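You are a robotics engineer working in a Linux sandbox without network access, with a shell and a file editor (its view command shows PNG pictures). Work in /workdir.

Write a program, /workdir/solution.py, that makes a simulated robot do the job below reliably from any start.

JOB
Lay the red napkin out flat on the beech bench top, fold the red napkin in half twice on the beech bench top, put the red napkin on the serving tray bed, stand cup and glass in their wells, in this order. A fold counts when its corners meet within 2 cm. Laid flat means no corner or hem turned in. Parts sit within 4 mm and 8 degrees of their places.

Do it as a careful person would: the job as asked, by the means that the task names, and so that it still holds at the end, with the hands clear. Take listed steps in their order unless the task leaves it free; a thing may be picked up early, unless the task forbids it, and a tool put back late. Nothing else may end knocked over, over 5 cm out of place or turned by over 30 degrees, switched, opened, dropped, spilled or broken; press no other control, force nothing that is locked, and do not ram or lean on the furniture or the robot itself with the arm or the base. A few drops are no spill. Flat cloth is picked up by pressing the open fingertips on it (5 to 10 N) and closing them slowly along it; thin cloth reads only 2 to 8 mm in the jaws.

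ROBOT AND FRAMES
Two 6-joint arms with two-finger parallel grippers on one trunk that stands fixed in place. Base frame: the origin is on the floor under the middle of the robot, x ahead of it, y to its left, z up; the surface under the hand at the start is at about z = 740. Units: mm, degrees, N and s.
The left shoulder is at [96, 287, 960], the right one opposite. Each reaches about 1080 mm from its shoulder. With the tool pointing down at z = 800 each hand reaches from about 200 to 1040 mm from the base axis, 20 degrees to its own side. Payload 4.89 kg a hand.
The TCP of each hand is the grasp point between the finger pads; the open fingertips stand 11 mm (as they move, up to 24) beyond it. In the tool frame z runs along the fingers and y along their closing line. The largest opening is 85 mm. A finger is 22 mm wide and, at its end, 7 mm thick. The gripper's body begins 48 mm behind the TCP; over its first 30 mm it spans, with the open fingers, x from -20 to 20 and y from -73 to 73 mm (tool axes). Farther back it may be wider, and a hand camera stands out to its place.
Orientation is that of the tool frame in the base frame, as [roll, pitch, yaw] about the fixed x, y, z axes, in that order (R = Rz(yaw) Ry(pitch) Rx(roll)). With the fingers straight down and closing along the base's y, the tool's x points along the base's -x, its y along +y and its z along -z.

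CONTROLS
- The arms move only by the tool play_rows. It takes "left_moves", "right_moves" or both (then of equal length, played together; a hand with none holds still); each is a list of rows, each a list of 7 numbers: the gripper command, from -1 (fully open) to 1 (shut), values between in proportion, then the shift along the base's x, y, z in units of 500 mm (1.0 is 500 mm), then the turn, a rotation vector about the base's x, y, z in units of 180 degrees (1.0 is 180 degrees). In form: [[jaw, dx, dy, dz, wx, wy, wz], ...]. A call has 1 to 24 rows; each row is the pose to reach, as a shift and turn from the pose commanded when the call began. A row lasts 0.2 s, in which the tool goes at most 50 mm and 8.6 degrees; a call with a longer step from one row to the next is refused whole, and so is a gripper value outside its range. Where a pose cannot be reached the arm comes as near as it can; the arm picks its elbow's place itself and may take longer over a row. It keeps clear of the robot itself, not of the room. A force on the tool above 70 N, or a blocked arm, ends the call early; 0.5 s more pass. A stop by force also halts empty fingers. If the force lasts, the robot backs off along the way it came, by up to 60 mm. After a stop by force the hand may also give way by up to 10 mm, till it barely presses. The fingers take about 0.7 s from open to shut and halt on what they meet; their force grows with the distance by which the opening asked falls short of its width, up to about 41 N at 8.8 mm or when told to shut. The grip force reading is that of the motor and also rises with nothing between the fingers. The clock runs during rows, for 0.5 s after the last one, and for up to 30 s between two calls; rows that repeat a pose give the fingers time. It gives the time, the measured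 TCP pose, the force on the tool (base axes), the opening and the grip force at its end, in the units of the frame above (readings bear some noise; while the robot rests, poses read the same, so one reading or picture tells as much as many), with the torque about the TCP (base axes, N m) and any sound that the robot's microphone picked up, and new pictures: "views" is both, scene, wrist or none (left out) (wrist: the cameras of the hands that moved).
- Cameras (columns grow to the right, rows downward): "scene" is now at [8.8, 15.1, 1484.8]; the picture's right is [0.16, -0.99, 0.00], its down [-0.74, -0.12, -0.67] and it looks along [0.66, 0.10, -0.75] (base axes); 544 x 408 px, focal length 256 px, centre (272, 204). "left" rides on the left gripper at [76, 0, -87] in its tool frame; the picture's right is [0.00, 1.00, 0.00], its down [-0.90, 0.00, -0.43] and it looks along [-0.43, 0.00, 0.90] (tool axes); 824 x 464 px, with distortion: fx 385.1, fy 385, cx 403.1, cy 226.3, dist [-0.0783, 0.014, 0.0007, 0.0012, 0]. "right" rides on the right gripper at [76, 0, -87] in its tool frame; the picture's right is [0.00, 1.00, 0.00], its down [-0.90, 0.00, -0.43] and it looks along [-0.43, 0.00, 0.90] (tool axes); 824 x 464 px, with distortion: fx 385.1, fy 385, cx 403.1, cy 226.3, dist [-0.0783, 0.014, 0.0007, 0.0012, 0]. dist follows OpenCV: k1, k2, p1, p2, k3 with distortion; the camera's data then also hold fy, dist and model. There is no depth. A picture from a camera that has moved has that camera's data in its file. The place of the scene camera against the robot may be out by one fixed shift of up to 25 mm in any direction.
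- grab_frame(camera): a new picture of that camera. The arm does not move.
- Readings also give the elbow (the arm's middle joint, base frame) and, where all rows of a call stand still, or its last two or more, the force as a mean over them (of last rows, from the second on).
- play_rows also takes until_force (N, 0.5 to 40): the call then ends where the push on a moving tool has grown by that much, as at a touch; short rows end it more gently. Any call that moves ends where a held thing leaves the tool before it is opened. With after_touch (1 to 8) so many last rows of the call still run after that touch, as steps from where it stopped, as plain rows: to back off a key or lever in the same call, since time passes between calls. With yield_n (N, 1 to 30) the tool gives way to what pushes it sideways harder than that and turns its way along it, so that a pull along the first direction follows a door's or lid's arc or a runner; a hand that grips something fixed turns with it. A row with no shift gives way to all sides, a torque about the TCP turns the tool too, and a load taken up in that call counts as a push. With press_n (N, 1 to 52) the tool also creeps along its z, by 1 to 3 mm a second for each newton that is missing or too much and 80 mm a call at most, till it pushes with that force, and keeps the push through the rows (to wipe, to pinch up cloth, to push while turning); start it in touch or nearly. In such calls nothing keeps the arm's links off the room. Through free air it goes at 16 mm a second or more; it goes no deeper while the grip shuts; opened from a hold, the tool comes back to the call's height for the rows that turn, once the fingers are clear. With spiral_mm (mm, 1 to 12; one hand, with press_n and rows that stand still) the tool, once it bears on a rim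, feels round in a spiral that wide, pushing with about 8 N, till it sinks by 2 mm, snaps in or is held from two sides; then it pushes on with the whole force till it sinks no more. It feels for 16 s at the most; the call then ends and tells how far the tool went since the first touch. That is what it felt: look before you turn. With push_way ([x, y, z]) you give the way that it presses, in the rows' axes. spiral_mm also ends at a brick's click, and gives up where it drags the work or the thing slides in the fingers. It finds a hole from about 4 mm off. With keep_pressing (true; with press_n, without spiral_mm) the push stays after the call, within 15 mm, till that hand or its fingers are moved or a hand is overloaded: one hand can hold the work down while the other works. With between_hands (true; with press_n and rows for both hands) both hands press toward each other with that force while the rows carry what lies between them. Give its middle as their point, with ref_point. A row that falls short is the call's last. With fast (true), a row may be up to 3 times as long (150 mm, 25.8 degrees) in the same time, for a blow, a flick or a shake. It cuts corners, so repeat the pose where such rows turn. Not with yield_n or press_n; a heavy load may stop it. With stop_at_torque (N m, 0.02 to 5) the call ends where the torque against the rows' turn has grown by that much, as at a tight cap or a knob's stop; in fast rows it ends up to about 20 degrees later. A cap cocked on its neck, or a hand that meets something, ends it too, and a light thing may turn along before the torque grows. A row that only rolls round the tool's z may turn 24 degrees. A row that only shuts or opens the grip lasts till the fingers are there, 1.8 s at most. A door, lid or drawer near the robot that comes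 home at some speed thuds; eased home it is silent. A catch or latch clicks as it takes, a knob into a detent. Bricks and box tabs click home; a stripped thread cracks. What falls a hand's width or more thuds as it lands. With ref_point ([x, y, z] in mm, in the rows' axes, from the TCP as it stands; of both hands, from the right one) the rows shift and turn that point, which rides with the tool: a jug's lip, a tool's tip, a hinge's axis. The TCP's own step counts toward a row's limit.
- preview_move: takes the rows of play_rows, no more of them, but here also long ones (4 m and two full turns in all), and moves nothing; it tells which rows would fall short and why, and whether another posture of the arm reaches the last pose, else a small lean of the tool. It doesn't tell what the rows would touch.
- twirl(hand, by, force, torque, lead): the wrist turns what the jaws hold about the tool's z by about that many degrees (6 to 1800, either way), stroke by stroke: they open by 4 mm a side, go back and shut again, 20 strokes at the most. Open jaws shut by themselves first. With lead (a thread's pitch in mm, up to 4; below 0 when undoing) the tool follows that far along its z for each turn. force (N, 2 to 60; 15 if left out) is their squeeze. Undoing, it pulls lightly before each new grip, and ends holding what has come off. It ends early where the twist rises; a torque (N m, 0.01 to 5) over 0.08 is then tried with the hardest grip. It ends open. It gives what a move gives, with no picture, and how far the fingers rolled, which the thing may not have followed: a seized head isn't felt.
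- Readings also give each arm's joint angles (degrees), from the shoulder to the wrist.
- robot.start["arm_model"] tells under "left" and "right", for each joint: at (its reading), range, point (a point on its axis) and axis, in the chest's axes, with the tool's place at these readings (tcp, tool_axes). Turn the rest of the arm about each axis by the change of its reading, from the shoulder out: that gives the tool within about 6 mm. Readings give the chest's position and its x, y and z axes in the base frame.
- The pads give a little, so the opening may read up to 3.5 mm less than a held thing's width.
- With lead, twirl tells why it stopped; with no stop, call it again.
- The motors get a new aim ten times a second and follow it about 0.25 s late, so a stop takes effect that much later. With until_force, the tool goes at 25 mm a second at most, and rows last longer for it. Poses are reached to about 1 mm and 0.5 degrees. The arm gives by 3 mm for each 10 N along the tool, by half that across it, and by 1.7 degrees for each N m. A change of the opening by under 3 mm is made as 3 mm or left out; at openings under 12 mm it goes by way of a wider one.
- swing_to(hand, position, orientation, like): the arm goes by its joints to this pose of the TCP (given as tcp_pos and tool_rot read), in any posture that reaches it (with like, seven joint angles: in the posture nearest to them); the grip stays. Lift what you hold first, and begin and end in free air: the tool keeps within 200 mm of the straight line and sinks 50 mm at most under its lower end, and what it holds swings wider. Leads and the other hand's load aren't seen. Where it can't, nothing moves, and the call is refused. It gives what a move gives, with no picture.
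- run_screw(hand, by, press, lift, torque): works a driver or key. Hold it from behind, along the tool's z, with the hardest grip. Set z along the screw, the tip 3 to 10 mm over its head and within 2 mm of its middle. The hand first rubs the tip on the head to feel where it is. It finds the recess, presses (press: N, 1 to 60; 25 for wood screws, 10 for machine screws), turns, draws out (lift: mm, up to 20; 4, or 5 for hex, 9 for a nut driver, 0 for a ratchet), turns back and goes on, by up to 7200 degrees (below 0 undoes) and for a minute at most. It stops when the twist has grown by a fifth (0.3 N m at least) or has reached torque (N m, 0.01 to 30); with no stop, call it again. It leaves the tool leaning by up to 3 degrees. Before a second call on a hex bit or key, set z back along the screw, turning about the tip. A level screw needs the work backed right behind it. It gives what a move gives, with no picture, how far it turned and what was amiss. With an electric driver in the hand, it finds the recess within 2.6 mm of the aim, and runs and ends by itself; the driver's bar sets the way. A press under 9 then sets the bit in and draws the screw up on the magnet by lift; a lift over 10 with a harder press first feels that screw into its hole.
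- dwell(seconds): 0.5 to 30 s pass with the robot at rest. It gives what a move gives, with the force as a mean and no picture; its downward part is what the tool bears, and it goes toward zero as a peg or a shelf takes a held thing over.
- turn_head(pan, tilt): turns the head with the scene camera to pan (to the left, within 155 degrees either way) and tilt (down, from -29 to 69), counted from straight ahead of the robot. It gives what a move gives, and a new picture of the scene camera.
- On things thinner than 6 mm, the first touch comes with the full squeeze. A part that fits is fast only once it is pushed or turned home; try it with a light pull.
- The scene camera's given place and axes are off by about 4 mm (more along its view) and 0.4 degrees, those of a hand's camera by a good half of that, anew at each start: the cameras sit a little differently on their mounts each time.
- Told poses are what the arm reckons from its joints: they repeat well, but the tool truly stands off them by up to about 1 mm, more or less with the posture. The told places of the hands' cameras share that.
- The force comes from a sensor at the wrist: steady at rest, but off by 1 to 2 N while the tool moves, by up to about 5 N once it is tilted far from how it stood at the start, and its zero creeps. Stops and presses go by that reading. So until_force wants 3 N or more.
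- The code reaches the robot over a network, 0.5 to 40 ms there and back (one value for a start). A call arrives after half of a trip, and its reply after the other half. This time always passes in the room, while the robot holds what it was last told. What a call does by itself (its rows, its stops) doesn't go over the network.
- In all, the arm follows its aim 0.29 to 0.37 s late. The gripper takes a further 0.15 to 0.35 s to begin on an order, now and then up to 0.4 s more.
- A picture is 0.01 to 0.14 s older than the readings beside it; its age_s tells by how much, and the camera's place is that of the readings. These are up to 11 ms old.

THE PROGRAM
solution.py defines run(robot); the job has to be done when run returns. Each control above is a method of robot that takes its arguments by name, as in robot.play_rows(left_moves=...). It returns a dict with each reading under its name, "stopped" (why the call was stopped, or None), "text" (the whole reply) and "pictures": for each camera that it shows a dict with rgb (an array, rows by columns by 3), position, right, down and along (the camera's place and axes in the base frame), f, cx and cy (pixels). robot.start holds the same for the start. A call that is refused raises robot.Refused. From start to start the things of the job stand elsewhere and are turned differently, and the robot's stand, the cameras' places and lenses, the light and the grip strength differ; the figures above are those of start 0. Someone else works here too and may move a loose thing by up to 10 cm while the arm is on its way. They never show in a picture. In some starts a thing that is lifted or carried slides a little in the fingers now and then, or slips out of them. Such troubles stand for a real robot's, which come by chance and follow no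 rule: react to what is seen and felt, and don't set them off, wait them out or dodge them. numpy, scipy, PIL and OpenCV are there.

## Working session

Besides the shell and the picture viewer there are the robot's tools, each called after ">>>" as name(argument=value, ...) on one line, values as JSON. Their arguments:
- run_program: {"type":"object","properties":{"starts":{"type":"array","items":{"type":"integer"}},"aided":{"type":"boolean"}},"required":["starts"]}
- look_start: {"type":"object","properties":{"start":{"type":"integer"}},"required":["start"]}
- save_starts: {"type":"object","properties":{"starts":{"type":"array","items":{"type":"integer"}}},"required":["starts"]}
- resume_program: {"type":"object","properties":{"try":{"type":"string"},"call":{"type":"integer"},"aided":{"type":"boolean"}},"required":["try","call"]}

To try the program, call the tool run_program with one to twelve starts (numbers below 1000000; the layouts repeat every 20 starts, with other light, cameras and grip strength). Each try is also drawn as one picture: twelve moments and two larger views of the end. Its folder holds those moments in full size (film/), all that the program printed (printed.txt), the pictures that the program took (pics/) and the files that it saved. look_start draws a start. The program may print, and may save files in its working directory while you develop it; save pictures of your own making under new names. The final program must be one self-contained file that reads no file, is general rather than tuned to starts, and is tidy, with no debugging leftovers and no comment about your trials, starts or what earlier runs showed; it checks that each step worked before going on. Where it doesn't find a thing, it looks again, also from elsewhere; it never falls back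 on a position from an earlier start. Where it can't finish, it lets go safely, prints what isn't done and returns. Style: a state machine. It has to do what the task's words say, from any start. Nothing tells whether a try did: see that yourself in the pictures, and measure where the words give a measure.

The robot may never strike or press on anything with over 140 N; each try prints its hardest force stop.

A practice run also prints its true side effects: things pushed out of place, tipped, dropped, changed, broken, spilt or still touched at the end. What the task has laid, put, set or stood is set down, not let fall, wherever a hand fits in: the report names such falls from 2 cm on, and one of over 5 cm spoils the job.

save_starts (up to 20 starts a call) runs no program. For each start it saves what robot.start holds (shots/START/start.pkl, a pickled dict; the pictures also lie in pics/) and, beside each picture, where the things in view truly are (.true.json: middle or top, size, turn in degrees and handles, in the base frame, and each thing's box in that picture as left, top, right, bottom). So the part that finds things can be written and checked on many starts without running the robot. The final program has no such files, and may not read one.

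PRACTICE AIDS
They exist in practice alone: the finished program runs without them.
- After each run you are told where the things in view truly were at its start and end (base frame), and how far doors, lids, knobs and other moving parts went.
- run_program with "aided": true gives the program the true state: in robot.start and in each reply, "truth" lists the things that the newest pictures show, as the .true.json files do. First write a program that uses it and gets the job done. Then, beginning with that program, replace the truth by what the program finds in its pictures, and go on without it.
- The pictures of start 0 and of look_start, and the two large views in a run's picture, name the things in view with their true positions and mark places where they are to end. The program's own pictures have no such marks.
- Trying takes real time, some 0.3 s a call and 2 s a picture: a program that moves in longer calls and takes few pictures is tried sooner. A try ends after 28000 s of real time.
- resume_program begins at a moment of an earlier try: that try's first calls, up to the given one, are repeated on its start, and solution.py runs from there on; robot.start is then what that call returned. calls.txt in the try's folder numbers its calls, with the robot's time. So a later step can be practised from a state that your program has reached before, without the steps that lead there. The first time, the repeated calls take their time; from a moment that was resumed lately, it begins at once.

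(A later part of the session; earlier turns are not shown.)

```bash
cd /workdir; cat src/c_plan.py
```

```text
# ------------------------------------------------------------------ planning

class Layout:
    """What stands where on the bench."""

    def __init__(self, bench, tray, vessels):
        self.bench, self.tray, self.vessels = bench, tray, vessels

    def room(self, xy, bare=True):
        """How far the points keep from the bench's edges, the vessels and, if bare, the tray."""
        rooms = [self.bench.depth(xy)]
        rooms += [np.linalg.norm(xy - v.xy, axis=-1) - 110 for v in self.vessels]
        return np.min(rooms + [self.tray.distance(xy)] * bare, axis=0)

    def level(self, xy):
        return Tray.HEIGHT if self.tray.distance(np.asarray(xy[:2])) < 25 else 0.0

    def workplace(self):
        """The middle of the free square, big enough for the open napkin, that suits both hands best."""
        centres = self.bench.grid(10.0).points()
        square = Grid.around((0, 0), 210, 35).points().reshape(-1, 2) + 17.5
        cover = centres[:, :, None] + square * (NAPKIN / 385)
        room = np.minimum(self.bench.depth(cover), self.tray.distance(cover) - 20).min(-1)
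        cost = np.linalg.norm(centres - (600, 0), axis=-1) + 20 * np.maximum(25 - room, 0)
        return centres[np.unravel_index(np.argmin(cost), cost.shape)]


class Lay:
    """A way to lay hanging cloth down: the hands sink while they draw it forward.

    path holds (distance forward, height), from the hanging pose on;
    the trailing edge comes to lie at the distance tail. A neat lay needs bare bench throughout
    and keeps the grips as they are; a rough one needs it only under the trailing edge."""

    def __init__(self, path, tail, width, neat):
        self.path, self.tail, self.width, self.neat = path, tail, width, neat
        self.half = (path[-1][0] - tail) / 2

    def room(self, layout, centre, forward, span):
        lengthwise, crosswise = np.mgrid[-1:1:9j, -1:1:9j].reshape(2, -1, 1)
        half_width = np.where(lengthwise > 0.5, max(self.width, span), self.width) / 2
        points = centre + lengthwise * (self.half + 12) * forward + crosswise * half_width * left_of(forward)
        bare = points if self.neat else points[lengthwise[:, 0] < -0.4]
        return min(layout.room(points, bare=False).min(), layout.room(bare).min())

    def laying(self, grips, centre, forward, turn):
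        """For each hand the poses from the hanging one to the last."""
        ways = {}
        for h, p in grips.items():
            origin = centre - (self.half + self.tail) * forward + turned(p[:2] - middle_of(grips), turn)
            ways[h] = [within_reach(h, pose(origin + s * forward, z, p[3] + turn)) for s, z in self.path]
            if not self.neat:
                for q in ways[h]:
                    q[3] = np.clip(q[3], *Arm(h, q).azimuth + np.array([-150, 150]))
        return ways

    @staticmethod
    def lifting(grips, hanging, turn):
        """The poses that raise the cloth and carry it, with the hands' distance kept, to where it hangs."""
        count = 1 + int(abs(turn) / 15) * (len(grips) - 1)
        ways = {}
        for h, p in grips.items():
            ways[h] = [within_reach(h, at_height(p, 100))]
            first, last = ways[h][-1], hanging[h]
            arm_first, arm_last = p[:2] - middle_of(grips), last[:2] - middle_of(hanging)
            for t in np.arange(1, count + 1) / count:
                bow = turned((1 - t) * arm_first + t * turned(arm_last, -turn), t * turn)
                bow -= (1 - t) * arm_first + t * arm_last
                ways[h].append(within_reach(h, shifted(first + t * (last - first), bow)))
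        return ways

    def plan(self, layout, grips, start, forwards, preferred, check=None):
        """The best free place and direction, or None. forwards are the directions in which the cloth
        may be laid as it is held now, and preferred those that are liked for it in the end."""
        options, workplace = [], layout.workplace()
        span = np.ptp([p[:2] for p in grips.values()], axis=0)
        for angle in np.arange(-180, 180, 15.0):
            forward = heading(angle)
            turn = min((wrap(angle - now) for now in forwards), key=abs) if forwards else 0.0
            for offset in Grid.around((15, 15), 135, 30).points().reshape(-1, 2):
                room = self.room(layout, workplace + offset, forward, norm(span))
                if room > 5:
                    cost = (min(abs(wrap(angle - liked)) for liked in preferred) / 30 + norm(offset) / 100
                            + abs(turn) / 120 + max(25 - room, 0) / 25)
                    options.append([cost, workplace + offset, forward, turn])
        options = sorted(options, key=lambda option: option[0])[:250]
        for option in options:
            option.append(self.laying(grips, *option[1:]))
            option[0] += max(norm(p[4:]) for way in option[4].values() for p in way) / (8 if self.neat else 20)
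        for _, centre, forward, turn, laying in sorted(options, key=lambda option: option[0]):
            if not all(Arm(h, way[k]).is_possible() for h, way in laying.items() for k in (0, -1)):
                continue
            if check and not check(centre, forward):
                continue
            lifting = self.lifting(grips, {h: way[0] for h, way in laying.items()}, turn)
            if Hands.is_free(start, {h: lifting[h] + laying[h] for h in grips}, step=70.0):
                return LayPlan(lifting, laying, centre, forward)
        return None


LayPlan = collections.namedtuple("LayPlan", "lifting laying centre forward")

FROM_A_TIP = Lay(((0, 510), (30, 460), (430, 30), (480, 10)), tail=45, width=220, neat=False)
FROM_A_HEAP = Lay(((0, 400), (30, 345), (350, 30), (400, 10)), tail=45, width=330, neat=False)
FROM_A_HEM = Lay(((0, 365), (25, 328), (333, 30), (368, 6)), tail=35, width=355, neat=True)


def stance(grips, middle, height, turn):
    """The grips, turned together and as upright as the reach allows, at another place."""
    return {h: within_reach(h, pose(middle + turned(p[:2] - middle_of(grips), turn), height, p[3] + turn))
            for h, p in grips.items()}


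class Doubling:
    """The first fold. The napkin hangs from one hem before the bench's edge and is drawn over that, so that
    nothing tucks under, until the free hem lies near the edge; the held hem is then brought back onto it."""
    MARGIN, INSET = 70.0, 37.0

    def __init__(self, edge, y):
        self.edge, self.hem = edge, np.array([edge + self.MARGIN, y])
        self.corners = {h: self.hem + (0, SIDE[h] * NAPKIN / 2) for h in HANDS}

    def ground(self):
        return Grid((self.edge + 20, self.hem[1] - 180), self.hem + (260, 190), 20).points()

    def drawing(self, grips):
        """The stances up to the hanging one, and those from there until the free hem lies in its place."""
        turn = wrap(90 - bearing(grips["left"][:2] - grips["right"][:2]))
        before = np.array([self.edge - 32, self.hem[1]])
        return ([stance(grips, middle_of(grips), 100, 0), stance(grips, before, 385, turn)],
                [stance(grips, xy, z, turn) for xy, z in (
                    (before, 200), (self.hem + (271, 0), 110), (self.hem + (185, 0), 130))])

    def landing(self, poses, corners):
        """The stances that bring the held corners down on the free ones, without stretching the hem."""
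        excess = (corners["left"] - corners["right"] - poses["left"][:2] + poses["right"][:2])[1]
        inset = max(self.INSET, excess / 2 - 5)
        return [{h: within_reach(h, pose(corners[h] + (x, -SIDE[h] * inset), z, poses[h][3])) for h in HANDS}
                for x, z in ((141, 135), (61, 55), (25, 14))]

    def is_feasible(self, grips):
        stances = sum(self.drawing(grips), [])
        return Hands.is_free(grips, ways_through(stances + self.landing(stances[-1], self.corners)), step=70.0)


class Strip:
    """The doubled napkin, as the hand that is to take its near open corner has it:
    along runs from the near end to the far one, and across from the hems to the fold."""

    def __init__(self, hand, corners):
        self.hand, self.corners = hand, np.array(corners)
        self.near_open, self.near_fold, self.far_open, self.far_fold = self.corners
        self.along = unit(self.far_fold - self.near_fold + self.far_open - self.near_open)
        self.across, self.centre = -SIDE[hand] * left_of(self.along), self.corners.mean(0)
        self.lengths = (self.corners[2:] - self.corners[:2]) @ self.along
        self.widths = (self.corners[1::2] - self.corners[::2]) @ self.across

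    @classmethod
    def planned(cls, hand, corner, direction):
        along = heading(direction) * (NAPKIN + 4)
        across = -SIDE[hand] * left_of(along) / 2
        return cls(hand, [corner, corner + across, corner + along, corner + along + across])

    @classmethod
    def seen(cls, hand, quad, edge):
        """The hems face the robot. A corner that hangs over the edge follows from the other three."""
        first = int(np.argmax(quad.sides[:2] + quad.sides[2:]))
        across = max((-left_of(quad.along(k)) for k in (first, first + 2)), key=lambda outward: outward[0])
        along = SIDE[hand] * left_of(across)
        corners = [quad.corners[np.argmax(quad.corners @ (a * along + b * across))] for a in (-1, 1) for b in (-1, 1)]
        if corners[0][0] < edge + 15:
            corners[0] = corners[2] + (NAPKIN + 4) * unit(corners[1] - corners[3])
        return cls(hand, corners)

    def sliding(self, goal):
        """The stances in which both hands press on the strip and take it to the goal, and the ground that it sweeps."""
        turn, stances, ground = wrap(bearing(goal.along) - bearing(self.along)), [], []
        border = np.linspace(self.corners, self.corners[[1, 3, 0, 2]], 12).reshape(-1, 2) - self.centre
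        for share in np.linspace(0, 1, 9):
            centre = self.centre + share * (goal.centre - self.centre)
            leftward = turned(SIDE[self.hand] * self.along, share * turn)
            yaw = SIDE[self.hand] * wrap(SIDE[self.hand] * bearing(self.along) - 90) + share * turn
            stances.append({h: within_reach(h, pose(centre + SIDE[h] * 102 * leftward, 0, yaw - SIDE[h] * 90))
                            for h in HANDS})
            ground += [centre + turned(point, share * turn) for point in border]
        return stances, np.array(ground)


class PageTurn:
    """The second fold. One hand takes both layers of the corner that hangs over the bench's edge between its
    jaws, the other pinches the fold at the same end, and they turn that half over like the page of a book."""
    OVERHANG, SLANT, BITE, LEAN, GAP = 47.0, 28.0, 24.0, 45.0, 66.0
    CLOSING = ((-18, 58), (-6, 46), (0, 30), (3, 14), (5, 0), (5, 0), (5, 0), (5, 0))     # height, opening
    ARC = ((0.08, 35, 0.03), (0.25, 90, 0.25), (0.48, 150, 0.5), (0.7, 105, 0.75), (0.9, 42, 0.97), (1, 0, 1))

    def __init__(self, strip, edge):
        self.strip, self.hand, self.helper = strip, strip.hand, other(strip.hand)
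        self.side, self.overhang = SIDE[strip.hand], edge - strip.near_open[0]
        self.pointing = heading(-80 * self.side)
        self.reach = (min(25, self.overhang - 19) - self.BITE * strip.across[0]) / max(strip.along[0], 0.5)
        self.bite = strip.near_open + self.reach * strip.along + self.BITE * strip.across
        self.pinch = nearest_yaw(self.helper, pose(
            strip.near_fold + 18 * strip.along - 12 * strip.across, 0, bearing(strip.along)))
        self.pinch = within_reach(self.helper, self.pinch)

    def jaws(self, short, height, gap=GAP):
        """The leaning hand's pose, with its lower fingertip at this height and this far short of the bite."""
        (c, s), shortening = heading(self.LEAN), 13 * (gap / OPEN) ** 2.4
        return pose(self.bite + (gap / 2 * c + shortening * s - short) * self.pointing,
                    height + gap / 2 * s - shortening * c,
                    bearing(self.pointing) - 90 * self.side, self.LEAN * self.pointing)

    def approach(self):
        return [self.jaws(*place) for place in ((55, 90), (55, 20), (45, -36), (0, -36))]

    def held(self):
        """Both hands with the cloth in their jaws, and some slack between them."""
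        return {self.hand: shifted(self.jaws(0, 15, 0), 14 * self.strip.across), self.helper: self.pinch}

    def turning(self, first):
        strip, stances = self.strip, []
        pointing = bearing(strip.across) + 15 * self.side
        last = {self.hand: pose(strip.far_open + (self.BITE + V.get('lv', 2)) * strip.across - (self.reach + V.get('lu', 3)) * strip.along, 14,
                                pointing + 90 * self.side, 50 * heading(pointing)),
                self.helper: within_reach(self.helper, pose(strip.far_fold - 8 * strip.along - 24 * strip.across,
                                                            14, first[self.helper][3] - 170 * self.side))}
        for h, p in last.items():
            p[3] += np.clip(Arm(h, p).roll, -164, 164) - Arm(h, p).roll
        for share, height, turn in self.ARC:
            stances.append({h: first[h] + np.repeat([share, turn], 3) * (last[h] - first[h]) for h in HANDS})
            for p in stances[-1].values():
                p[2] = max(p[2], BENCH_Z + height)
            stances[-1][self.helper][:2] -= 15 * min(1, 8 * turn * (1 - turn)) * strip.across
        return stances

    def leaving(self, last):
        """The stances in which the jaws open, the lower finger keeping its place, and then draw back."""
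        corner, fold = last[self.hand], last[self.helper]
        pointing = unit(corner[4:])
        return [{self.hand: shifted(corner, ahead * pointing, z), self.helper: shifted(fold, up=up)}
                for ahead, z, up in ((0, 1, 2), (3, 5, 4), (6, 9, 4), (7, 10, 4), (7, 10, 4), (7, 10, 4),
                                     (-30, 16, 30), (-55, 45, 60), (-60, 80, 90))]

    def is_feasible(self):
        waiting = {self.hand: self.approach()[0], self.helper: at_height(self.pinch, 100)}
        stances = [{**waiting, self.hand: p} for p in self.approach()] + [self.held()] + self.turning(self.held())
        return (39 < self.overhang < 58 and abs(self.side * bearing(self.strip.along) - self.SLANT) < 11
                and all(Arm(h, p).is_possible() for h, p in waiting.items())
                and Hands.is_free(waiting, ways_through(stances), step=70.0, test=Arm.is_reachable))


def plan_folds(layout):
    """Where to make the first fold, and where to lay the strip for the second, with most room to spare."""
    edge, options = layout.bench.low[0], []

    def room(ground):
        ground = ground.reshape(-1, 2)
        return layout.room(np.c_[np.maximum(ground[:, 0], edge + 60), ground[:, 1]]).min()

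    doublings = [(room(d.ground()), d) for d in (Doubling(edge, y) for y in np.arange(-300, 201, 20.0))]
    for hand, y in itertools.product(HANDS, np.arange(-200, 201, 20.0)):
        goal = Strip.planned(hand, np.array([edge - PageTurn.OVERHANG, y]), SIDE[hand] * PageTurn.SLANT)
        for spare, doubling in doublings:
            if spare > 5 and abs(doubling.hem[1] - y) < 260:
                cost = (300 * (hand == "left") + abs(y + 60 * SIDE[hand]) + abs(doubling.hem[1] - y) / 4
                        + abs(doubling.hem[1]) / 4 + 4 * max(30 - spare, 0) + 4 * max(45 - room(goal.corners), 0))
                options.append((cost, doubling, goal))
    for _, doubling, goal in sorted(options, key=lambda option: option[0]):
        stances, ground = Strip.planned(goal.hand, doubling.corners[other(goal.hand)], 90 * SIDE[goal.hand]).sliding(goal)
        nearby = (Strip.planned(goal.hand, goal.near_open + (0, aside), bearing(goal.along) + turn)
                  for aside, turn in ((0, 0), (-18, 5), (18, -5)))
        if (room(ground) > 15 and all(PageTurn(strip, edge).is_feasible() for strip in nearby)
                and Hands.is_free(stances[0], ways_through(stances), step=70.0)):
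            return doubling, goal
    raise Setback("no room for the folds")


def grip_at(hand, xy, yaw, lean=(0.0, 0.0)):
    """A pose with both fingertips on the bench, leaning along the jaws if the reach needs it; or None."""
    for swing in (0, 8, -8, 16, -16, 24, -24):
        p = nearest_yaw(hand, pose(xy, 0, yaw, lean + swing * heading(yaw)))
        if all(Arm(hand, at_height(p, z)).is_possible() for z in (0, HOVER)) and Arm(hand, p).spare_reach() > 5:
            return p
    return None


def pairs_of_grips(a, b):
    """The ways in which the hands can stand at these two points, their jaws closing across the line between;
    where they stand close, they lean apart."""
    options = []
    for (left, right), turns in itertools.product(((a, b), (b, a)), itertools.product((0, 180), repeat=2)):
        inward = unit(right - left)
        for lean in (0, 6, 11, 16):
            grips = {"left": grip_at("left", left, bearing(inward) + turns[0], lean * inward),
                     "right": grip_at("right", right, bearing(-inward) + turns[1], -lean * inward)}
            room = clearance(*grips.values()) if all(p is not None for p in grips.values()) else 0
            if room > Hands.ROOM + 5:
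                cost = (sum(norm(p[4:]) for p in grips.values()) / 8 + sum(turns) / 400
                        + (right[1] - left[1]) / 300 + max(60 - room, 0) / 60)
                options.append((cost, grips))
                break
    return [grips for _, grips in sorted(options, key=lambda option: option[0])]


def hem_grips(quad, k, extra=(0.0, 0.0)):
    """Pairs of grips on side k of the napkin, a little way in from its corners."""
    shares = ((42 + extra[0]) / quad.sides[k], 1 - (42 + extra[1]) / quad.sides[k])
    return pairs_of_grips(*[quad.on_side(k, share) + 12 * left_of(quad.along(k)) for share in shares])[:4]


def way_between(a, b, allowed):
    """The shortest way from a to b, straight or with one bend, all of whose points are allowed; or None."""
    bends = np.vstack([(a + b) / 2, Grid((280, -500), (1000, 900), 25).points().reshape(-1, 2)])
    shares = np.linspace(0, 1, 30)[:, None, None]
    legs = np.concatenate([a + shares * (bends - a), bends + shares * (b - bends)])
    lengths = np.linalg.norm(bends - a, axis=1) + np.linalg.norm(bends - b, axis=1)
    lengths[~allowed(legs).all(0)] = np.inf
    return legs[:, np.argmin(lengths)] if np.isfinite(lengths.min()) else None


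def tow_ways(layout, grip, centre):
    """Ways for the fingers that draw the folded napkin by one corner onto the tray's bed, best first.
    The napkin follows like a trailer, so each is a curve that ends along one of the bed's diagonals."""
    reach, facing = norm(grip - centre), unit(grip - centre)
    t = np.linspace(0, 1, 40)[:, None]
    weights = np.hstack([(1 - t) ** 3, 3 * t * (1 - t) ** 2, 3 * t * t * (1 - t), t ** 3])
    options, bed = [], layout.tray.at(Tray.BED)
    if norm(centre - bed) < 70:
        arriving = heading(bearing(facing) + wrap(layout.tray.yaw + 45 - bearing(facing), 90))
        return [(np.linspace(grip, bed + (reach + 5) * arriving, 6), np.zeros(6))]
    for angle, first, last in itertools.product((45, 135, 225, 315), (80, 160, 300), (150, 250, 400, 550)):
        arriving, behind = heading(layout.tray.yaw + angle), 0.45 * reach
        a, b = centre - behind * facing, bed - (behind + 46) * arriving
        track = np.vstack([weights @ [a, a + first * facing, b - last * arriving, b],
                           b + np.outer([20, 40], arriving)])
        steps = np.gradient(track, axis=0)
        lengths = np.linalg.norm(steps, axis=1)
        angles = np.unwrap(np.arctan2(steps[:, 1], steps[:, 0]))
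        angles[0] += np.radians(wrap(bearing(facing) - np.degrees(angles[0])))
        ahead = np.c_[np.cos(angles), np.sin(angles)]
        fingers = track + (behind + reach) * ahead
        sharpest = np.max(np.abs(np.gradient(angles)) / lengths)
        room = min(layout.room(track + behind * ahead, bare=False).min() - 70,
                   layout.room(fingers, bare=False).min())
        if room > 0 and sharpest < 1 / 25:
            options.append((lengths.sum() + 30000 * sharpest, fingers, np.degrees(angles - angles[0])))
    return [option[1:] for option in sorted(options, key=lambda option: option[0])]


def plan_tow(layout, spot, centre, most_turn):
    """The left hand's grip at this spot of the folded napkin and its way to the tray; twice None without one."""
    for (fingers, turns), side in itertools.product(tow_ways(layout, spot, centre), (0, 180)):
        grip = grip_at("left", spot, bearing(spot - centre) + side)
        if grip is not None and np.abs(np.diff(turns)).sum() < most_turn:
            way = [within_reach("left", pose(xy, 32, grip[3] + turn)) for xy, turn in zip(fingers, turns)]
            way = way[:-2] + [at_height(way[-2], 26), at_height(way[-1], 16)]
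            if Hands.is_free({**Hands.REST, "left": grip}, {"left": way}):
                return grip, way
    return None, None


def tow_start(layout, centre, direction):
    """A free place near the folded napkin, and a direction for its closed corner, from which a short tow is possible."""
    options = []
    for offset, turn in itertools.product(Grid.around((25, 25), 175, 50).points().reshape(-1, 2), (0, 30, -30)):
        place = centre + offset
        toward = bearing(layout.tray.at(Tray.BED) - place) + turn
        if layout.room(place) > 135:
            options.append((norm(offset) + abs(turn) + abs(wrap(toward - direction)) / 2, place, toward))
    for _, place, toward in sorted(options, key=lambda option: option[0])[:40]:
        if plan_tow(layout, place + 100 * heading(toward), place, 100)[0] is not None:
            return place, toward
    raise Setback("no way onto the tray")
```

```bash
cd /workdir; cat src/d_skills.py src/dev.py build.sh
```

```text
# ------------------------------------------------------------------ skills

class Worker:
    """What the robot can do with its eyes and hands; each skill checks its result or raises a Setback."""

    def __init__(self, robot):
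        self.hands = Hands(robot)
        self.cup, self.glass = Cup(), Glass()
        self.layout = self.napkin_xy = None
        self.laid_toward, self.doubted, self.misses = np.zeros(2), False, 0

    # --- looking

    def view(self, xy, height, hands=HANDS[::-1]):
        """A picture of xy from this height, taken by the free hand that gets most easily straight over it."""
        poses, options = self.hands.poses(), []
        stances = [(0, 0, 12), (0, 0, 0), (0, 0, 24), (12, 0, 0), (24, 0, -12), (36, 0, -24),
                   (0, 20, 12), (0, -20, 12), (12, 30, 0), (12, -30, 0)]
        for h in (h for h in hands if not self.hands.holding[h]):
            for yaw, (ahead, aside, back) in itertools.product(np.arange(-180, 180, 30), stances):
                over = xy - height * turned(np.tan(np.radians([ahead, aside])), yaw)
                p = nearest_yaw(h, looking_down(over, height, yaw, back), prefer=poses[h][3])
                if Arm(h, p).is_possible() and (not self.hands.holding[other(h)] or room_beside(h, p, poses) > 25):
                    cost = (norm(p[:3] - poses[h][:3]) + 5 * abs(p[3] - poses[h][3]) + 400 * hands.index(h)
                            + 20 * abs(back + ahead - 12) + 50 * np.hypot(ahead, aside))
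                    options.append((cost, h, p))
        for _, h, p in sorted(options, key=lambda option: option[0])[:40]:
            if self.hands.route({h: p}) is not None:
                self.hands.travel({h: p})
                return self.hands.picture(h)
        raise Setback("no place to look from")

    def see_napkin(self, height=430.0, cell=1.5, level=2.0):
        """The napkin's whole outline, from as many pictures as that takes."""
        aim = centre = self.napkin_xy
        pictures = []
        for _ in range(5):
            pictures.append(self.view(aim, height))
            cloth = Cloth(pictures, self.layout.bench, Grid.around(centre, 380, 3.0))
            centre, unseen = cloth.centre, cloth.unseen_edge()
            if len(unseen) < 3:
                self.napkin_xy = centre
                low, high = cloth.outline.min(0) - 60, cloth.outline.max(0) + 60
                return Cloth(pictures, self.layout.bench, Grid(low, high, cell), level)
            aim = unseen[np.argmin(cdist(unseen, unseen).sum(1))]
            aim = aim + 40 * unit(aim - centre)
        raise Setback("the napkin's outline was not seen all round")

    def see_corner(self, hand, near, first, second):
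        """The corner that should lie near this point, in a picture from where the hand stands."""
        cloth = Cloth([self.hands.picture(hand)], self.layout.bench, Grid.around(near, 90, 1.0), 1.0)
        corner = cloth.corner(near, np.asarray(first), np.asarray(second))
        log('  corner', hand, corner, corner - near)  #dev
        if norm(corner - near) > 55:
            raise Setback("a corner of the napkin is not where it should be")
        return corner

    def locate(self, vessel, hands=HANDS[::-1]):
        xy = vessel.trace(self.view(vessel.xy, vessel.floor + vessel.height + 200, hands), vessel.xy)
        if xy is None:
            vessel.xy = None
            raise Setback(f"the {vessel.name} is not where it was")
        vessel.xy = xy

    def locate_tray(self):
        """Looks down into the empty wells and brings the tray's place up to date."""
        tray, vessels = self.layout.tray, [v for v in self.layout.vessels if v.floor == 0]
        local = np.array([v.well for v in vessels])
        picture = self.view(tray.at(local.mean(0)), 250.0, ["left"])
        found = [v.trace_well(picture, tray.at(v.well)) for v in vessels]
        if any(xy is None for xy in found) or abs(norm(found[0] - found[-1]) - norm(local[0] - local[-1])) > 4:
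            raise Setback("the tray is not where it was")
        yaw = bearing(found[0] - found[1]) - bearing(local[0] - local[1]) if len(found) > 1 else tray.yaw
        self.layout.tray = Tray(np.mean(found, axis=0) - turned(local.mean(0), yaw), yaw)
        log('tray', self.layout.tray.centre, round(yaw, 1), found)  #dev

    def calibrate(self, hand, xy, level, trace):
        """Finds how the camera sits on its mount, from a circle seen from opposite sides at two heights."""
        heights = (level + 190, level + 340)
        for yaw in Arm(hand, pose(xy, 0, 0)).azimuth + np.array([-90, -70, -110, -50, -130]):
            poses = [looking_down(xy, z, yaw + turn) for z, turn in zip(heights + heights[::-1], (0, 0, 180, 180))]
            if all(Arm(hand, p).is_possible() for p in poses):
                break
        terms, found = [], []
        for p in poses:
            self.hands.travel({hand: p})
            self.hands.call("dwell", seconds=0.5)
            picture = self.hands.picture(hand)
            centre = trace(picture, xy)
            if centre is None:
                raise Setback("a round mark was lost from view")
            across, distance = picture.axes[:2, :2].T, picture.origin[2] - BENCH_Z - level
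            terms.append(np.c_[np.eye(2), -across, -across * distance])
            found.append(centre)
        solution, *_ = np.linalg.lstsq(np.vstack(terms), np.hstack(found), rcond=None)
        misfit = np.abs(np.vstack(terms) @ solution - np.hstack(found)).max()
        log('calibrated', hand, solution[:4], solution[4:] * 57.3, 'misfit', round(misfit, 2))  #dev
        if misfit > 1.5:
            raise Setback("a round mark moved while it was measured")
        self.hands.mounting[hand] = self.hands.mounting[hand] + solution[2:]
        return solution[:2]

    # --- cup and glass

    def vessel_grips(self, hand, vessel):
        """Upright grips round the rim, clear of the handle and of the other vessel, best first."""
        neighbour = self.cup if vessel is self.glass else self.glass
        apart, options = neighbour.xy - vessel.xy, []
        for yaw in np.arange(-180, 180, 15.0):
            p = nearest_yaw(hand, pose(vessel.xy, vessel.floor + vessel.height - 28, yaw))
            off_handle = 0 if vessel.handle is None else abs(wrap(yaw - vessel.handle, 180))
            fingers = np.outer([-60, 60], heading(yaw + 90))
            room = np.linalg.norm(fingers - apart, axis=1).min()
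            arms = [Arm(hand, at_height(p, z)) for z in (height_of(p), Hands.TRAVEL_HEIGHT)]
            if off_handle < 45 and room > 55 and arms[1].spare_reach() > 4 and all(a.is_possible() for a in arms):
                cost = off_handle / 30 + max(110 - room, 0) / 20 + abs(p[3] - Arm(hand, p).azimuth) / 90
                options.append((cost, p))
        return [p for _, p in sorted(options, key=lambda option: option[0])]

    def carry_way(self, hand, vessel, goal, napkin):
        """Points from the vessel to the goal that keep on the bench, clear of the other vessel and,
        unless it lies on the tray and there is no way round, of the napkin."""
        neighbour = self.cup if vessel is self.glass else self.glass
        off_cloth = napkin.grid.depth(~napkin.mask, border=False)

        def rooms(xy):
            reach = np.linalg.norm(xy - Arm.base_of(hand)[:2], axis=-1)
            return np.array([np.minimum(self.layout.bench.depth(xy) - 45, Arm.walls[1] - 195 - xy[..., 1]),
                             reach - 300, 880 - reach,
                             np.linalg.norm(xy - neighbour.xy, axis=-1) - 115,
                             napkin.grid.sample(off_cloth, xy, outside=999) - 65])

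        least = np.minimum(rooms(np.array([vessel.xy, goal])).min(1) - 3, 0)
        for count in (5, 4)[:1 + int(self.layout.tray.distance(napkin.centre) < 0)]:
            way = way_between(vessel.xy, goal, lambda xy: (rooms(xy) >= least[:, None, None])[:count].all(0))
            if way is not None and np.linalg.norm(np.diff(way, axis=0), axis=1).sum() < norm(goal - vessel.xy) + 300:
                return way
        return None

    def parking_way(self, hand, vessel, napkin):
        """A way for the left hand to a free spot off the workplace, or for the right hand to hand it over."""
        layout, workplace = self.layout, self.layout.workplace()
        neighbour = self.cup if vessel is self.glass else self.glass
        spots = layout.bench.grid(30.0).points().reshape(-1, 2)
        free = ((layout.bench.depth(spots) > 50) & (spots[:, 1] < Arm.walls[1] - 195) & (layout.tray.distance(spots) > 70)
                & (np.linalg.norm(spots - neighbour.xy, axis=1) > 135) & (cdist(spots, napkin.outline).min(1) > 90))
        for h in {hand, "left"}:
            free &= np.abs(np.linalg.norm(spots - Arm.base_of(h)[:2], axis=1) - 575) < 225
        cost = np.linalg.norm(spots - vessel.xy, axis=1)
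        if hand == "left":
            bed, well = layout.tray.at(Tray.BED), layout.tray.at(vessel.well)
            to_well = np.linspace(spots, well, 12)
            cost = (np.linalg.norm(spots - well, axis=1)
                    + 2 * np.maximum(190 - np.linalg.norm(to_well - bed, axis=-1), 0).max(0)
                    + 3 * np.maximum(300 - cdist(spots, np.linspace(workplace, bed, 12)).min(1), 0)
                    + 4 * np.maximum(500 - np.linalg.norm(spots - workplace, axis=1), 0)
                    + 4 * np.maximum(workplace[1] + 380 - spots[:, 1], 0))
        if norm(vessel.xy - Arm.base_of(hand)[:2]) > 850 or not self.vessel_grips(hand, vessel):
            return None
        spots = (spot for spot in spots[free][np.argsort(cost[free])] if all(
            Arm(h, pose(spot + (0, 15), z, 0)).is_possible() for h in {hand, "left"} for z in (15, 70, 130)))
        ways = (self.carry_way(hand, vessel, spot, napkin) for spot in itertools.islice(spots, 12))
        return next((way for way in ways if way is not None), None)

    def move_vessel(self, hand, vessel, way, floor):
        """Carries the vessel, just clear of what is under it, and sets it down on the floor at the way's end."""
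        hands, goal = self.hands, way[-1]
        grip = next((p for p in self.vessel_grips(hand, vessel)
                     if hands.route({hand: shifted(p, up=55)}) is not None), None)
        if grip is None:
            raise Setback(f"no grip on the {vessel.name}")
        hands.travel({hand: shifted(grip, up=55)})
        seen = vessel.trace(hands.picture(hand), vessel.xy, strict=False)
        if seen is None or norm(seen - vessel.xy) > 8:
            raise Setback(f"the {vessel.name} has moved")
        if hands.move({hand: [grip]}, step=5.0, until_force=8):
            raise Setback(f"the fingers met the {vessel.name} too early")
        hands.grip([hand], [2 * vessel.radius + 10] * 2 + [2 * vessel.radius - 7] * 4)
        show(hands, 'gripped ' + vessel.name)  #dev
        if abs(hands.gap(hand) - 2 * vessel.radius) > 5.5:
            raise Setback(f"the {vessel.name} was not gripped")
        hands.holding[hand] = vessel
        standing = height_of(grip) - vessel.floor
        tray = self.layout.tray
        ground = (Tray.HEIGHT + 12) * (tray.distance(way) < 160)
        heights = standing + 10 + ndimage.maximum_filter1d(ground, 3)
        swing = Arm(hand, pose(goal, 0, 0)).azimuth - Arm(hand, grip).azimuth
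        swing = np.clip(grip[3], *grip[3] + swing + np.array([-25, 25])) - grip[3]
        poses = [pose(xy, z, grip[3] + swing * t) for xy, z, t in zip(way, heights, np.linspace(0, 1, len(way)))]
        stride = max(1, int(24 / np.linalg.norm(np.diff(way, axis=0), axis=1).max()))
        hands.move({hand: poses[:-1:stride] + poses[-1:]}, step=25.0)
        vessel.xy = goal
        self.set_down(hand, at_height(poses[-1], standing + floor), feel=floor > 0)
        vessel.floor = floor

    def set_down(self, hand, goal, feel=False):
        """Lowers a held vessel until it bears; if that is too early, it feels for the well."""
        hands, vessel = self.hands, self.hands.holding[hand]
        carrying = hands.force(hand)[2]
        for _ in range(4):
            touched = hands.move({hand: [shifted(goal, up=-4)]}, step=2.5, short=True, until_force=4)
            show(hands, f'touched {touched} {hands.pose(hand)[2] - goal[2]:.1f} carrying {carrying}')  #dev
            if not touched or hands.pose(hand)[2] < goal[2] + 1 or hands.force(hand)[2] > carrying + 2.5:
                break
        if feel and hands.pose(hand)[2] > goal[2] + 3:
            hands.grip([hand], [hands.jaw[hand]] * 3, press_n=6, spiral_mm=4)
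            show(hands, f'spiralled {hands.pose(hand)[2] - goal[2]:.1f}')  #dev
        hands.holding[hand] = None
        hands.grip([hand], [2 * vessel.radius + 8] * 2 + [OPEN - 5] * 2)
        hands.move({hand: [shifted(hands.pose(hand), up=55)]}, step=20.0, short=True)

    # --- cloth

    def pinch(self, grips, opening, force=7.0, expected=None):
        """Presses the open fingertips on the cloth and closes them slowly along it."""
        hands, names = self.hands, list(grips)
        hands.travel({h: at_height(p, HOVER) for h, p in grips.items()}, gap=opening)
        self.confirm(names[-1], expected)
        hands.move({h: [at_height(p, 5 + 0.15 * norm(p[4:]) + self.layout.level(p))] for h, p in grips.items()},
                   step=25.0)
        closing = [*np.arange(opening - 5, 44, -5), *np.arange(min(opening - 10, 42), 11, -10)]
        hands.grip(names, [opening] * 5 + closing + [0] * 6, press_n=force)
        show(hands, 'pinched')  #dev
        hands.holding.update({h: "napkin" for h in names})
        if min(map(hands.gap, names)) < 1.0:
            self.release(names, opening)
            self.misses += 1
            raise Missed("the fingers closed on nothing")
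        self.misses = 0

    def confirm(self, hand, expected):
        """Makes sure, just before touching it, that the napkin still lies as it was seen."""
        self.doubted = expected is not None and not self.doubted and expected.has_moved_in(self.hands.picture(hand))
        if self.doubted:
            raise Setback("the napkin has moved")

    def check_cloth_held(self):
        for h in HANDS:
            if self.hands.holding[h] == "napkin" and self.hands.gap(h) < 0.7:
                self.hands.holding[h] = None
                raise Setback(f"the {h} hand has no cloth")

    @staticmethod
    def single_grips(xy, closing):
        """Hands, with their grips, whose jaws close along this direction at xy; the easiest first."""
        grips = [(h, grip_at(h, xy, bearing(closing) + turn)) for h in HANDS for turn in (90, -90)]
        return sorted(((h, p) for h, p in grips if p is not None), key=lambda grip: (
            abs(Arm(*grip).roll) + 5 * norm(grip[1][4:]) + norm(xy - Arm.base_of(grip[0])[:2])))

    def press(self, grips, opening, level=0.0, expected=None, force=4.0):
        """Sets the fingertips on the cloth and tells at what height they bear on it."""
        hands = self.hands
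        hands.travel({**Hands.REST, **{h: at_height(p, HOVER) for h, p in grips.items()}}, gap=opening)
        self.confirm(list(grips)[-1], expected)
        hands.move({h: [at_height(p, level + 4 - 8 * (opening / OPEN) ** 2)] for h, p in grips.items()},
                   step=25.0, short=True)
        hands.grip(grips, [opening] * 7, press_n=force)
        return np.mean([height_of(hands.pose(h)) for h in grips])

    def push(self, stances, opening, step, level=0.0, expected=None):
        """Presses the open fingertips lightly on the cloth and takes it along through the stances."""
        hands = self.hands
        height = self.press(stances[0], opening, level, expected)
        ways = {h: [at_height(p, height) for p in way] for h, way in ways_through(stances[1:]).items()}
        hands.move(ways, step=step, short=True, press_n=4)
        hands.move({h: [at_height(hands.pose(h), HOVER)] for h in ways}, short=True)

    def slide(self, spot, shift, turn, level=0.0, expected=None):
        """Shifts and turns the cloth with one hand that presses on this spot."""
        hands, options = self.hands, []
        for h, yaw in itertools.product(HANDS, np.arange(-180, 180, 15)):
            grip = grip_at(h, spot, yaw)
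            if grip is not None:
                way = [grip] + [within_reach(h, pose(spot + share * shift, 0, grip[3] + part * turn))
                                for share, part in ((0.5, 0.0), (1.0, 1.0))]
                if all(Arm(h, p).is_possible() for p in way):
                    cost = 20 * sum(norm(p[4:]) for p in way) + abs(grip[3] + turn / 2 - Arm(h, grip).azimuth)
                    options.append((cost + norm(spot - Arm.base_of(h)[:2]) / 5, h, way))
        for _, h, way in sorted(options, key=lambda option: option[0]):
            goals = {**Hands.REST, h: at_height(way[0], HOVER)}
            if hands.route(goals) is not None and hands.is_free(goals, {h: way}):
                self.push([{h: p} for p in way], 64.0, np.clip(norm(shift) / 4, 4, 20), level, expected)
                self.napkin_xy = spot + shift + turned(self.napkin_xy - spot, turn)
                return
        raise Setback("the napkin is out of reach")

    def sweep(self, corner, outward):
        """Brushes outward over a corner, just clear of flat cloth, so that what stands up is laid down."""
        for h, grip in self.single_grips(corner + 12 * outward, outward):
            last = at_height(grip, 4 + 0.2 * norm(grip[4:]))
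            first = shifted(last, -62 * outward)
            if self.hands.route({h: at_height(first, HOVER)}) is not None:
                self.hands.travel({h: at_height(first, HOVER)}, gap=0.0)
                self.hands.move({h: [first]}, step=25.0)
                self.hands.move({h: [last, at_height(last, 30)]}, step=10.0)
                return

    def lay(self, plan, taut=None):
        """Lifts the held cloth till it hangs, draws it out to the width taut and lays it down."""
        hands, laying = self.hands, plan.laying
        hands.move(plan.lifting, step=35.0)
        hands.call("dwell", seconds=1.0)
        self.check_cloth_held()
        if taut:
            before = hands.poses()
            apart = before["left"][:2] - before["right"][:2]
            spread = unit(apart) * np.clip(taut - norm(apart), 0, 130) / 2
            if norm(spread) > 1:
                hands.move({h: [within_reach(h, shifted(before[h], SIDE[h] * spread))] for h in HANDS},
                           step=3.0, until_force=3.5)
                show(hands, f'stretched from {norm(apart):.0f} to {norm(hands.pose("left")[:2] - hands.pose("right")[:2]):.0f}')  #dev
                laying = {h: [within_reach(h, shifted(p, hands.pose(h)[:2] - before[h][:2])) for p in way]
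                          for h, way in laying.items()}
        hands.move({h: [at_height(p, height_of(p) + self.layout.level(p) * (height_of(p) < 20)) for p in way[1:]]
                    for h, way in laying.items()}, step=25.0)
        self.check_cloth_held()
        self.napkin_xy, self.laid_toward = plan.centre, plan.forward

    def release(self, names, opening=34.0):
        """Opens the fingers and draws them back along themselves."""
        hands = self.hands
        for h in names:
            hands.holding[h] = None
        poses = {h: hands.pose(h) for h in names}
        hands.move({h: [shifted(p, up=6)] * 3 for h, p in poses.items()}, gap=opening, short=True)
        hands.move({h: [within_reach(h, p - np.r_[90 * tool_axes(p)[:, 2], 0, 0, 0])] for h, p in poses.items()},
                   short=True)

    def plan_pair(self, options, plan_lay):
        """The first of these pairs of grips that the hands get to and from which a lay can follow, with that lay."""
        for grips in options:
            if self.hands.route({h: at_height(p, HOVER) for h, p in grips.items()}) is not None:
                plan = plan_lay(grips)
                if plan:
                    return grips, plan
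        return None, None

    def let_go(self):
        """Sets down whatever is held and lifts the open hands clear."""
        hands = self.hands
        for step in [self.put_vessel_down, self.put_cloth_down] * 3:
            with contextlib.suppress(Setback):
                step()
        hands.holding = {h: None for h in HANDS}
        poses = hands.poses()
        hands.play({h: [p] * 3 for h, p in poses.items()},
                   {h: [max(hands.jaw[h], 16.0 if norm(p[4:]) > 30 else 60.0)] * 3 for h, p in poses.items()})
        low = {h: p for h, p in poses.items() if height_of(p) < Hands.TRAVEL_HEIGHT - 10}
        if low:
            hands.move({h: [within_reach(h, at_height(p, Hands.TRAVEL_HEIGHT))] for h, p in low.items()},
                       step=30.0, short=True)

    def put_vessel_down(self):
        for h, held in self.hands.holding.items():
            if isinstance(held, Vessel):
                held.xy = None
                self.set_down(h, at_height(self.hands.pose(h), held.height - 28))

    def put_cloth_down(self):
        hands = self.hands
        poses = {h: p for h, p in hands.poses().items() if hands.holding[h] == "napkin" and height_of(p) > 45}
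        for share in (1.0, 0.5, 0.0)[:3 * bool(poses)]:
            inward = share * (self.layout.workplace() - middle_of(poses))
            ways = {h: [within_reach(h, at_height(shifted(p, inward), 25))] for h, p in poses.items()}
            if hands.is_free(hands.poses(), ways):
                return hands.move(ways, step=30.0)
import os, json, time
V={}
def log(*a):
    with open('log.txt','a') as f, np.printoptions(precision=1,suppress=True,linewidth=200): print(*a,file=f)
def variant():
    d='/workdir/dev/q'
    for f in sorted(os.listdir(d)):
        if f.endswith('.todo'):
            try: os.rename(f'{d}/{f}',f'{d}/{f}.done')
            except OSError: continue
            v=json.load(open(f'{d}/{f}.done')); log('variant',v); return v
    return {}
def thing(H,name='red napkin'):
    tr=H.reading.get('truth')
    if tr is None: return None
    if isinstance(tr,dict): tr=tr['things']
    for t in tr:
        if t['name']==name: return t
def show(H,tag):
    L=H.reading
    log(tag,'t',L['time_s'],*[f"| {h[0]} {H.pose(h).round(1).tolist()} F{L[h+'_force']} gap {L[h+'_finger_gap']} ff {L[h+'_finger_force']}" for h in HANDS])
def truth(H,tag,fresh=True):
    if 'truth' not in H.reading: return
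    if fresh: H.call('grab_frame',camera='scene')
    n=thing(H)
    if not n: log('T',tag,None); return
    oc=np.array(n['own_corners']); D=cdist(oc,oc)
    log('T',tag,'t',H.reading['time_s'],oc.astype(int).tolist(),'open',n['lies_open'],'top',n['top_z'],'pairs',np.sort(D[np.triu_indices(4,1)])[[0,1,5]].round(1))
    return oc
#!/bin/sh
cd /workdir/src
if [ "$1" = final ]; then cat head.py a_motion.py b_vision.py c_plan.py d_skills.py e_job.py | grep -v '#dev$' > ../solution.py
else cat a_motion.py dev.py b_vision.py c_plan.py d_skills.py e_job.py $1 > ../solution.py; fi
python3 -m py_compile ../solution.py
```

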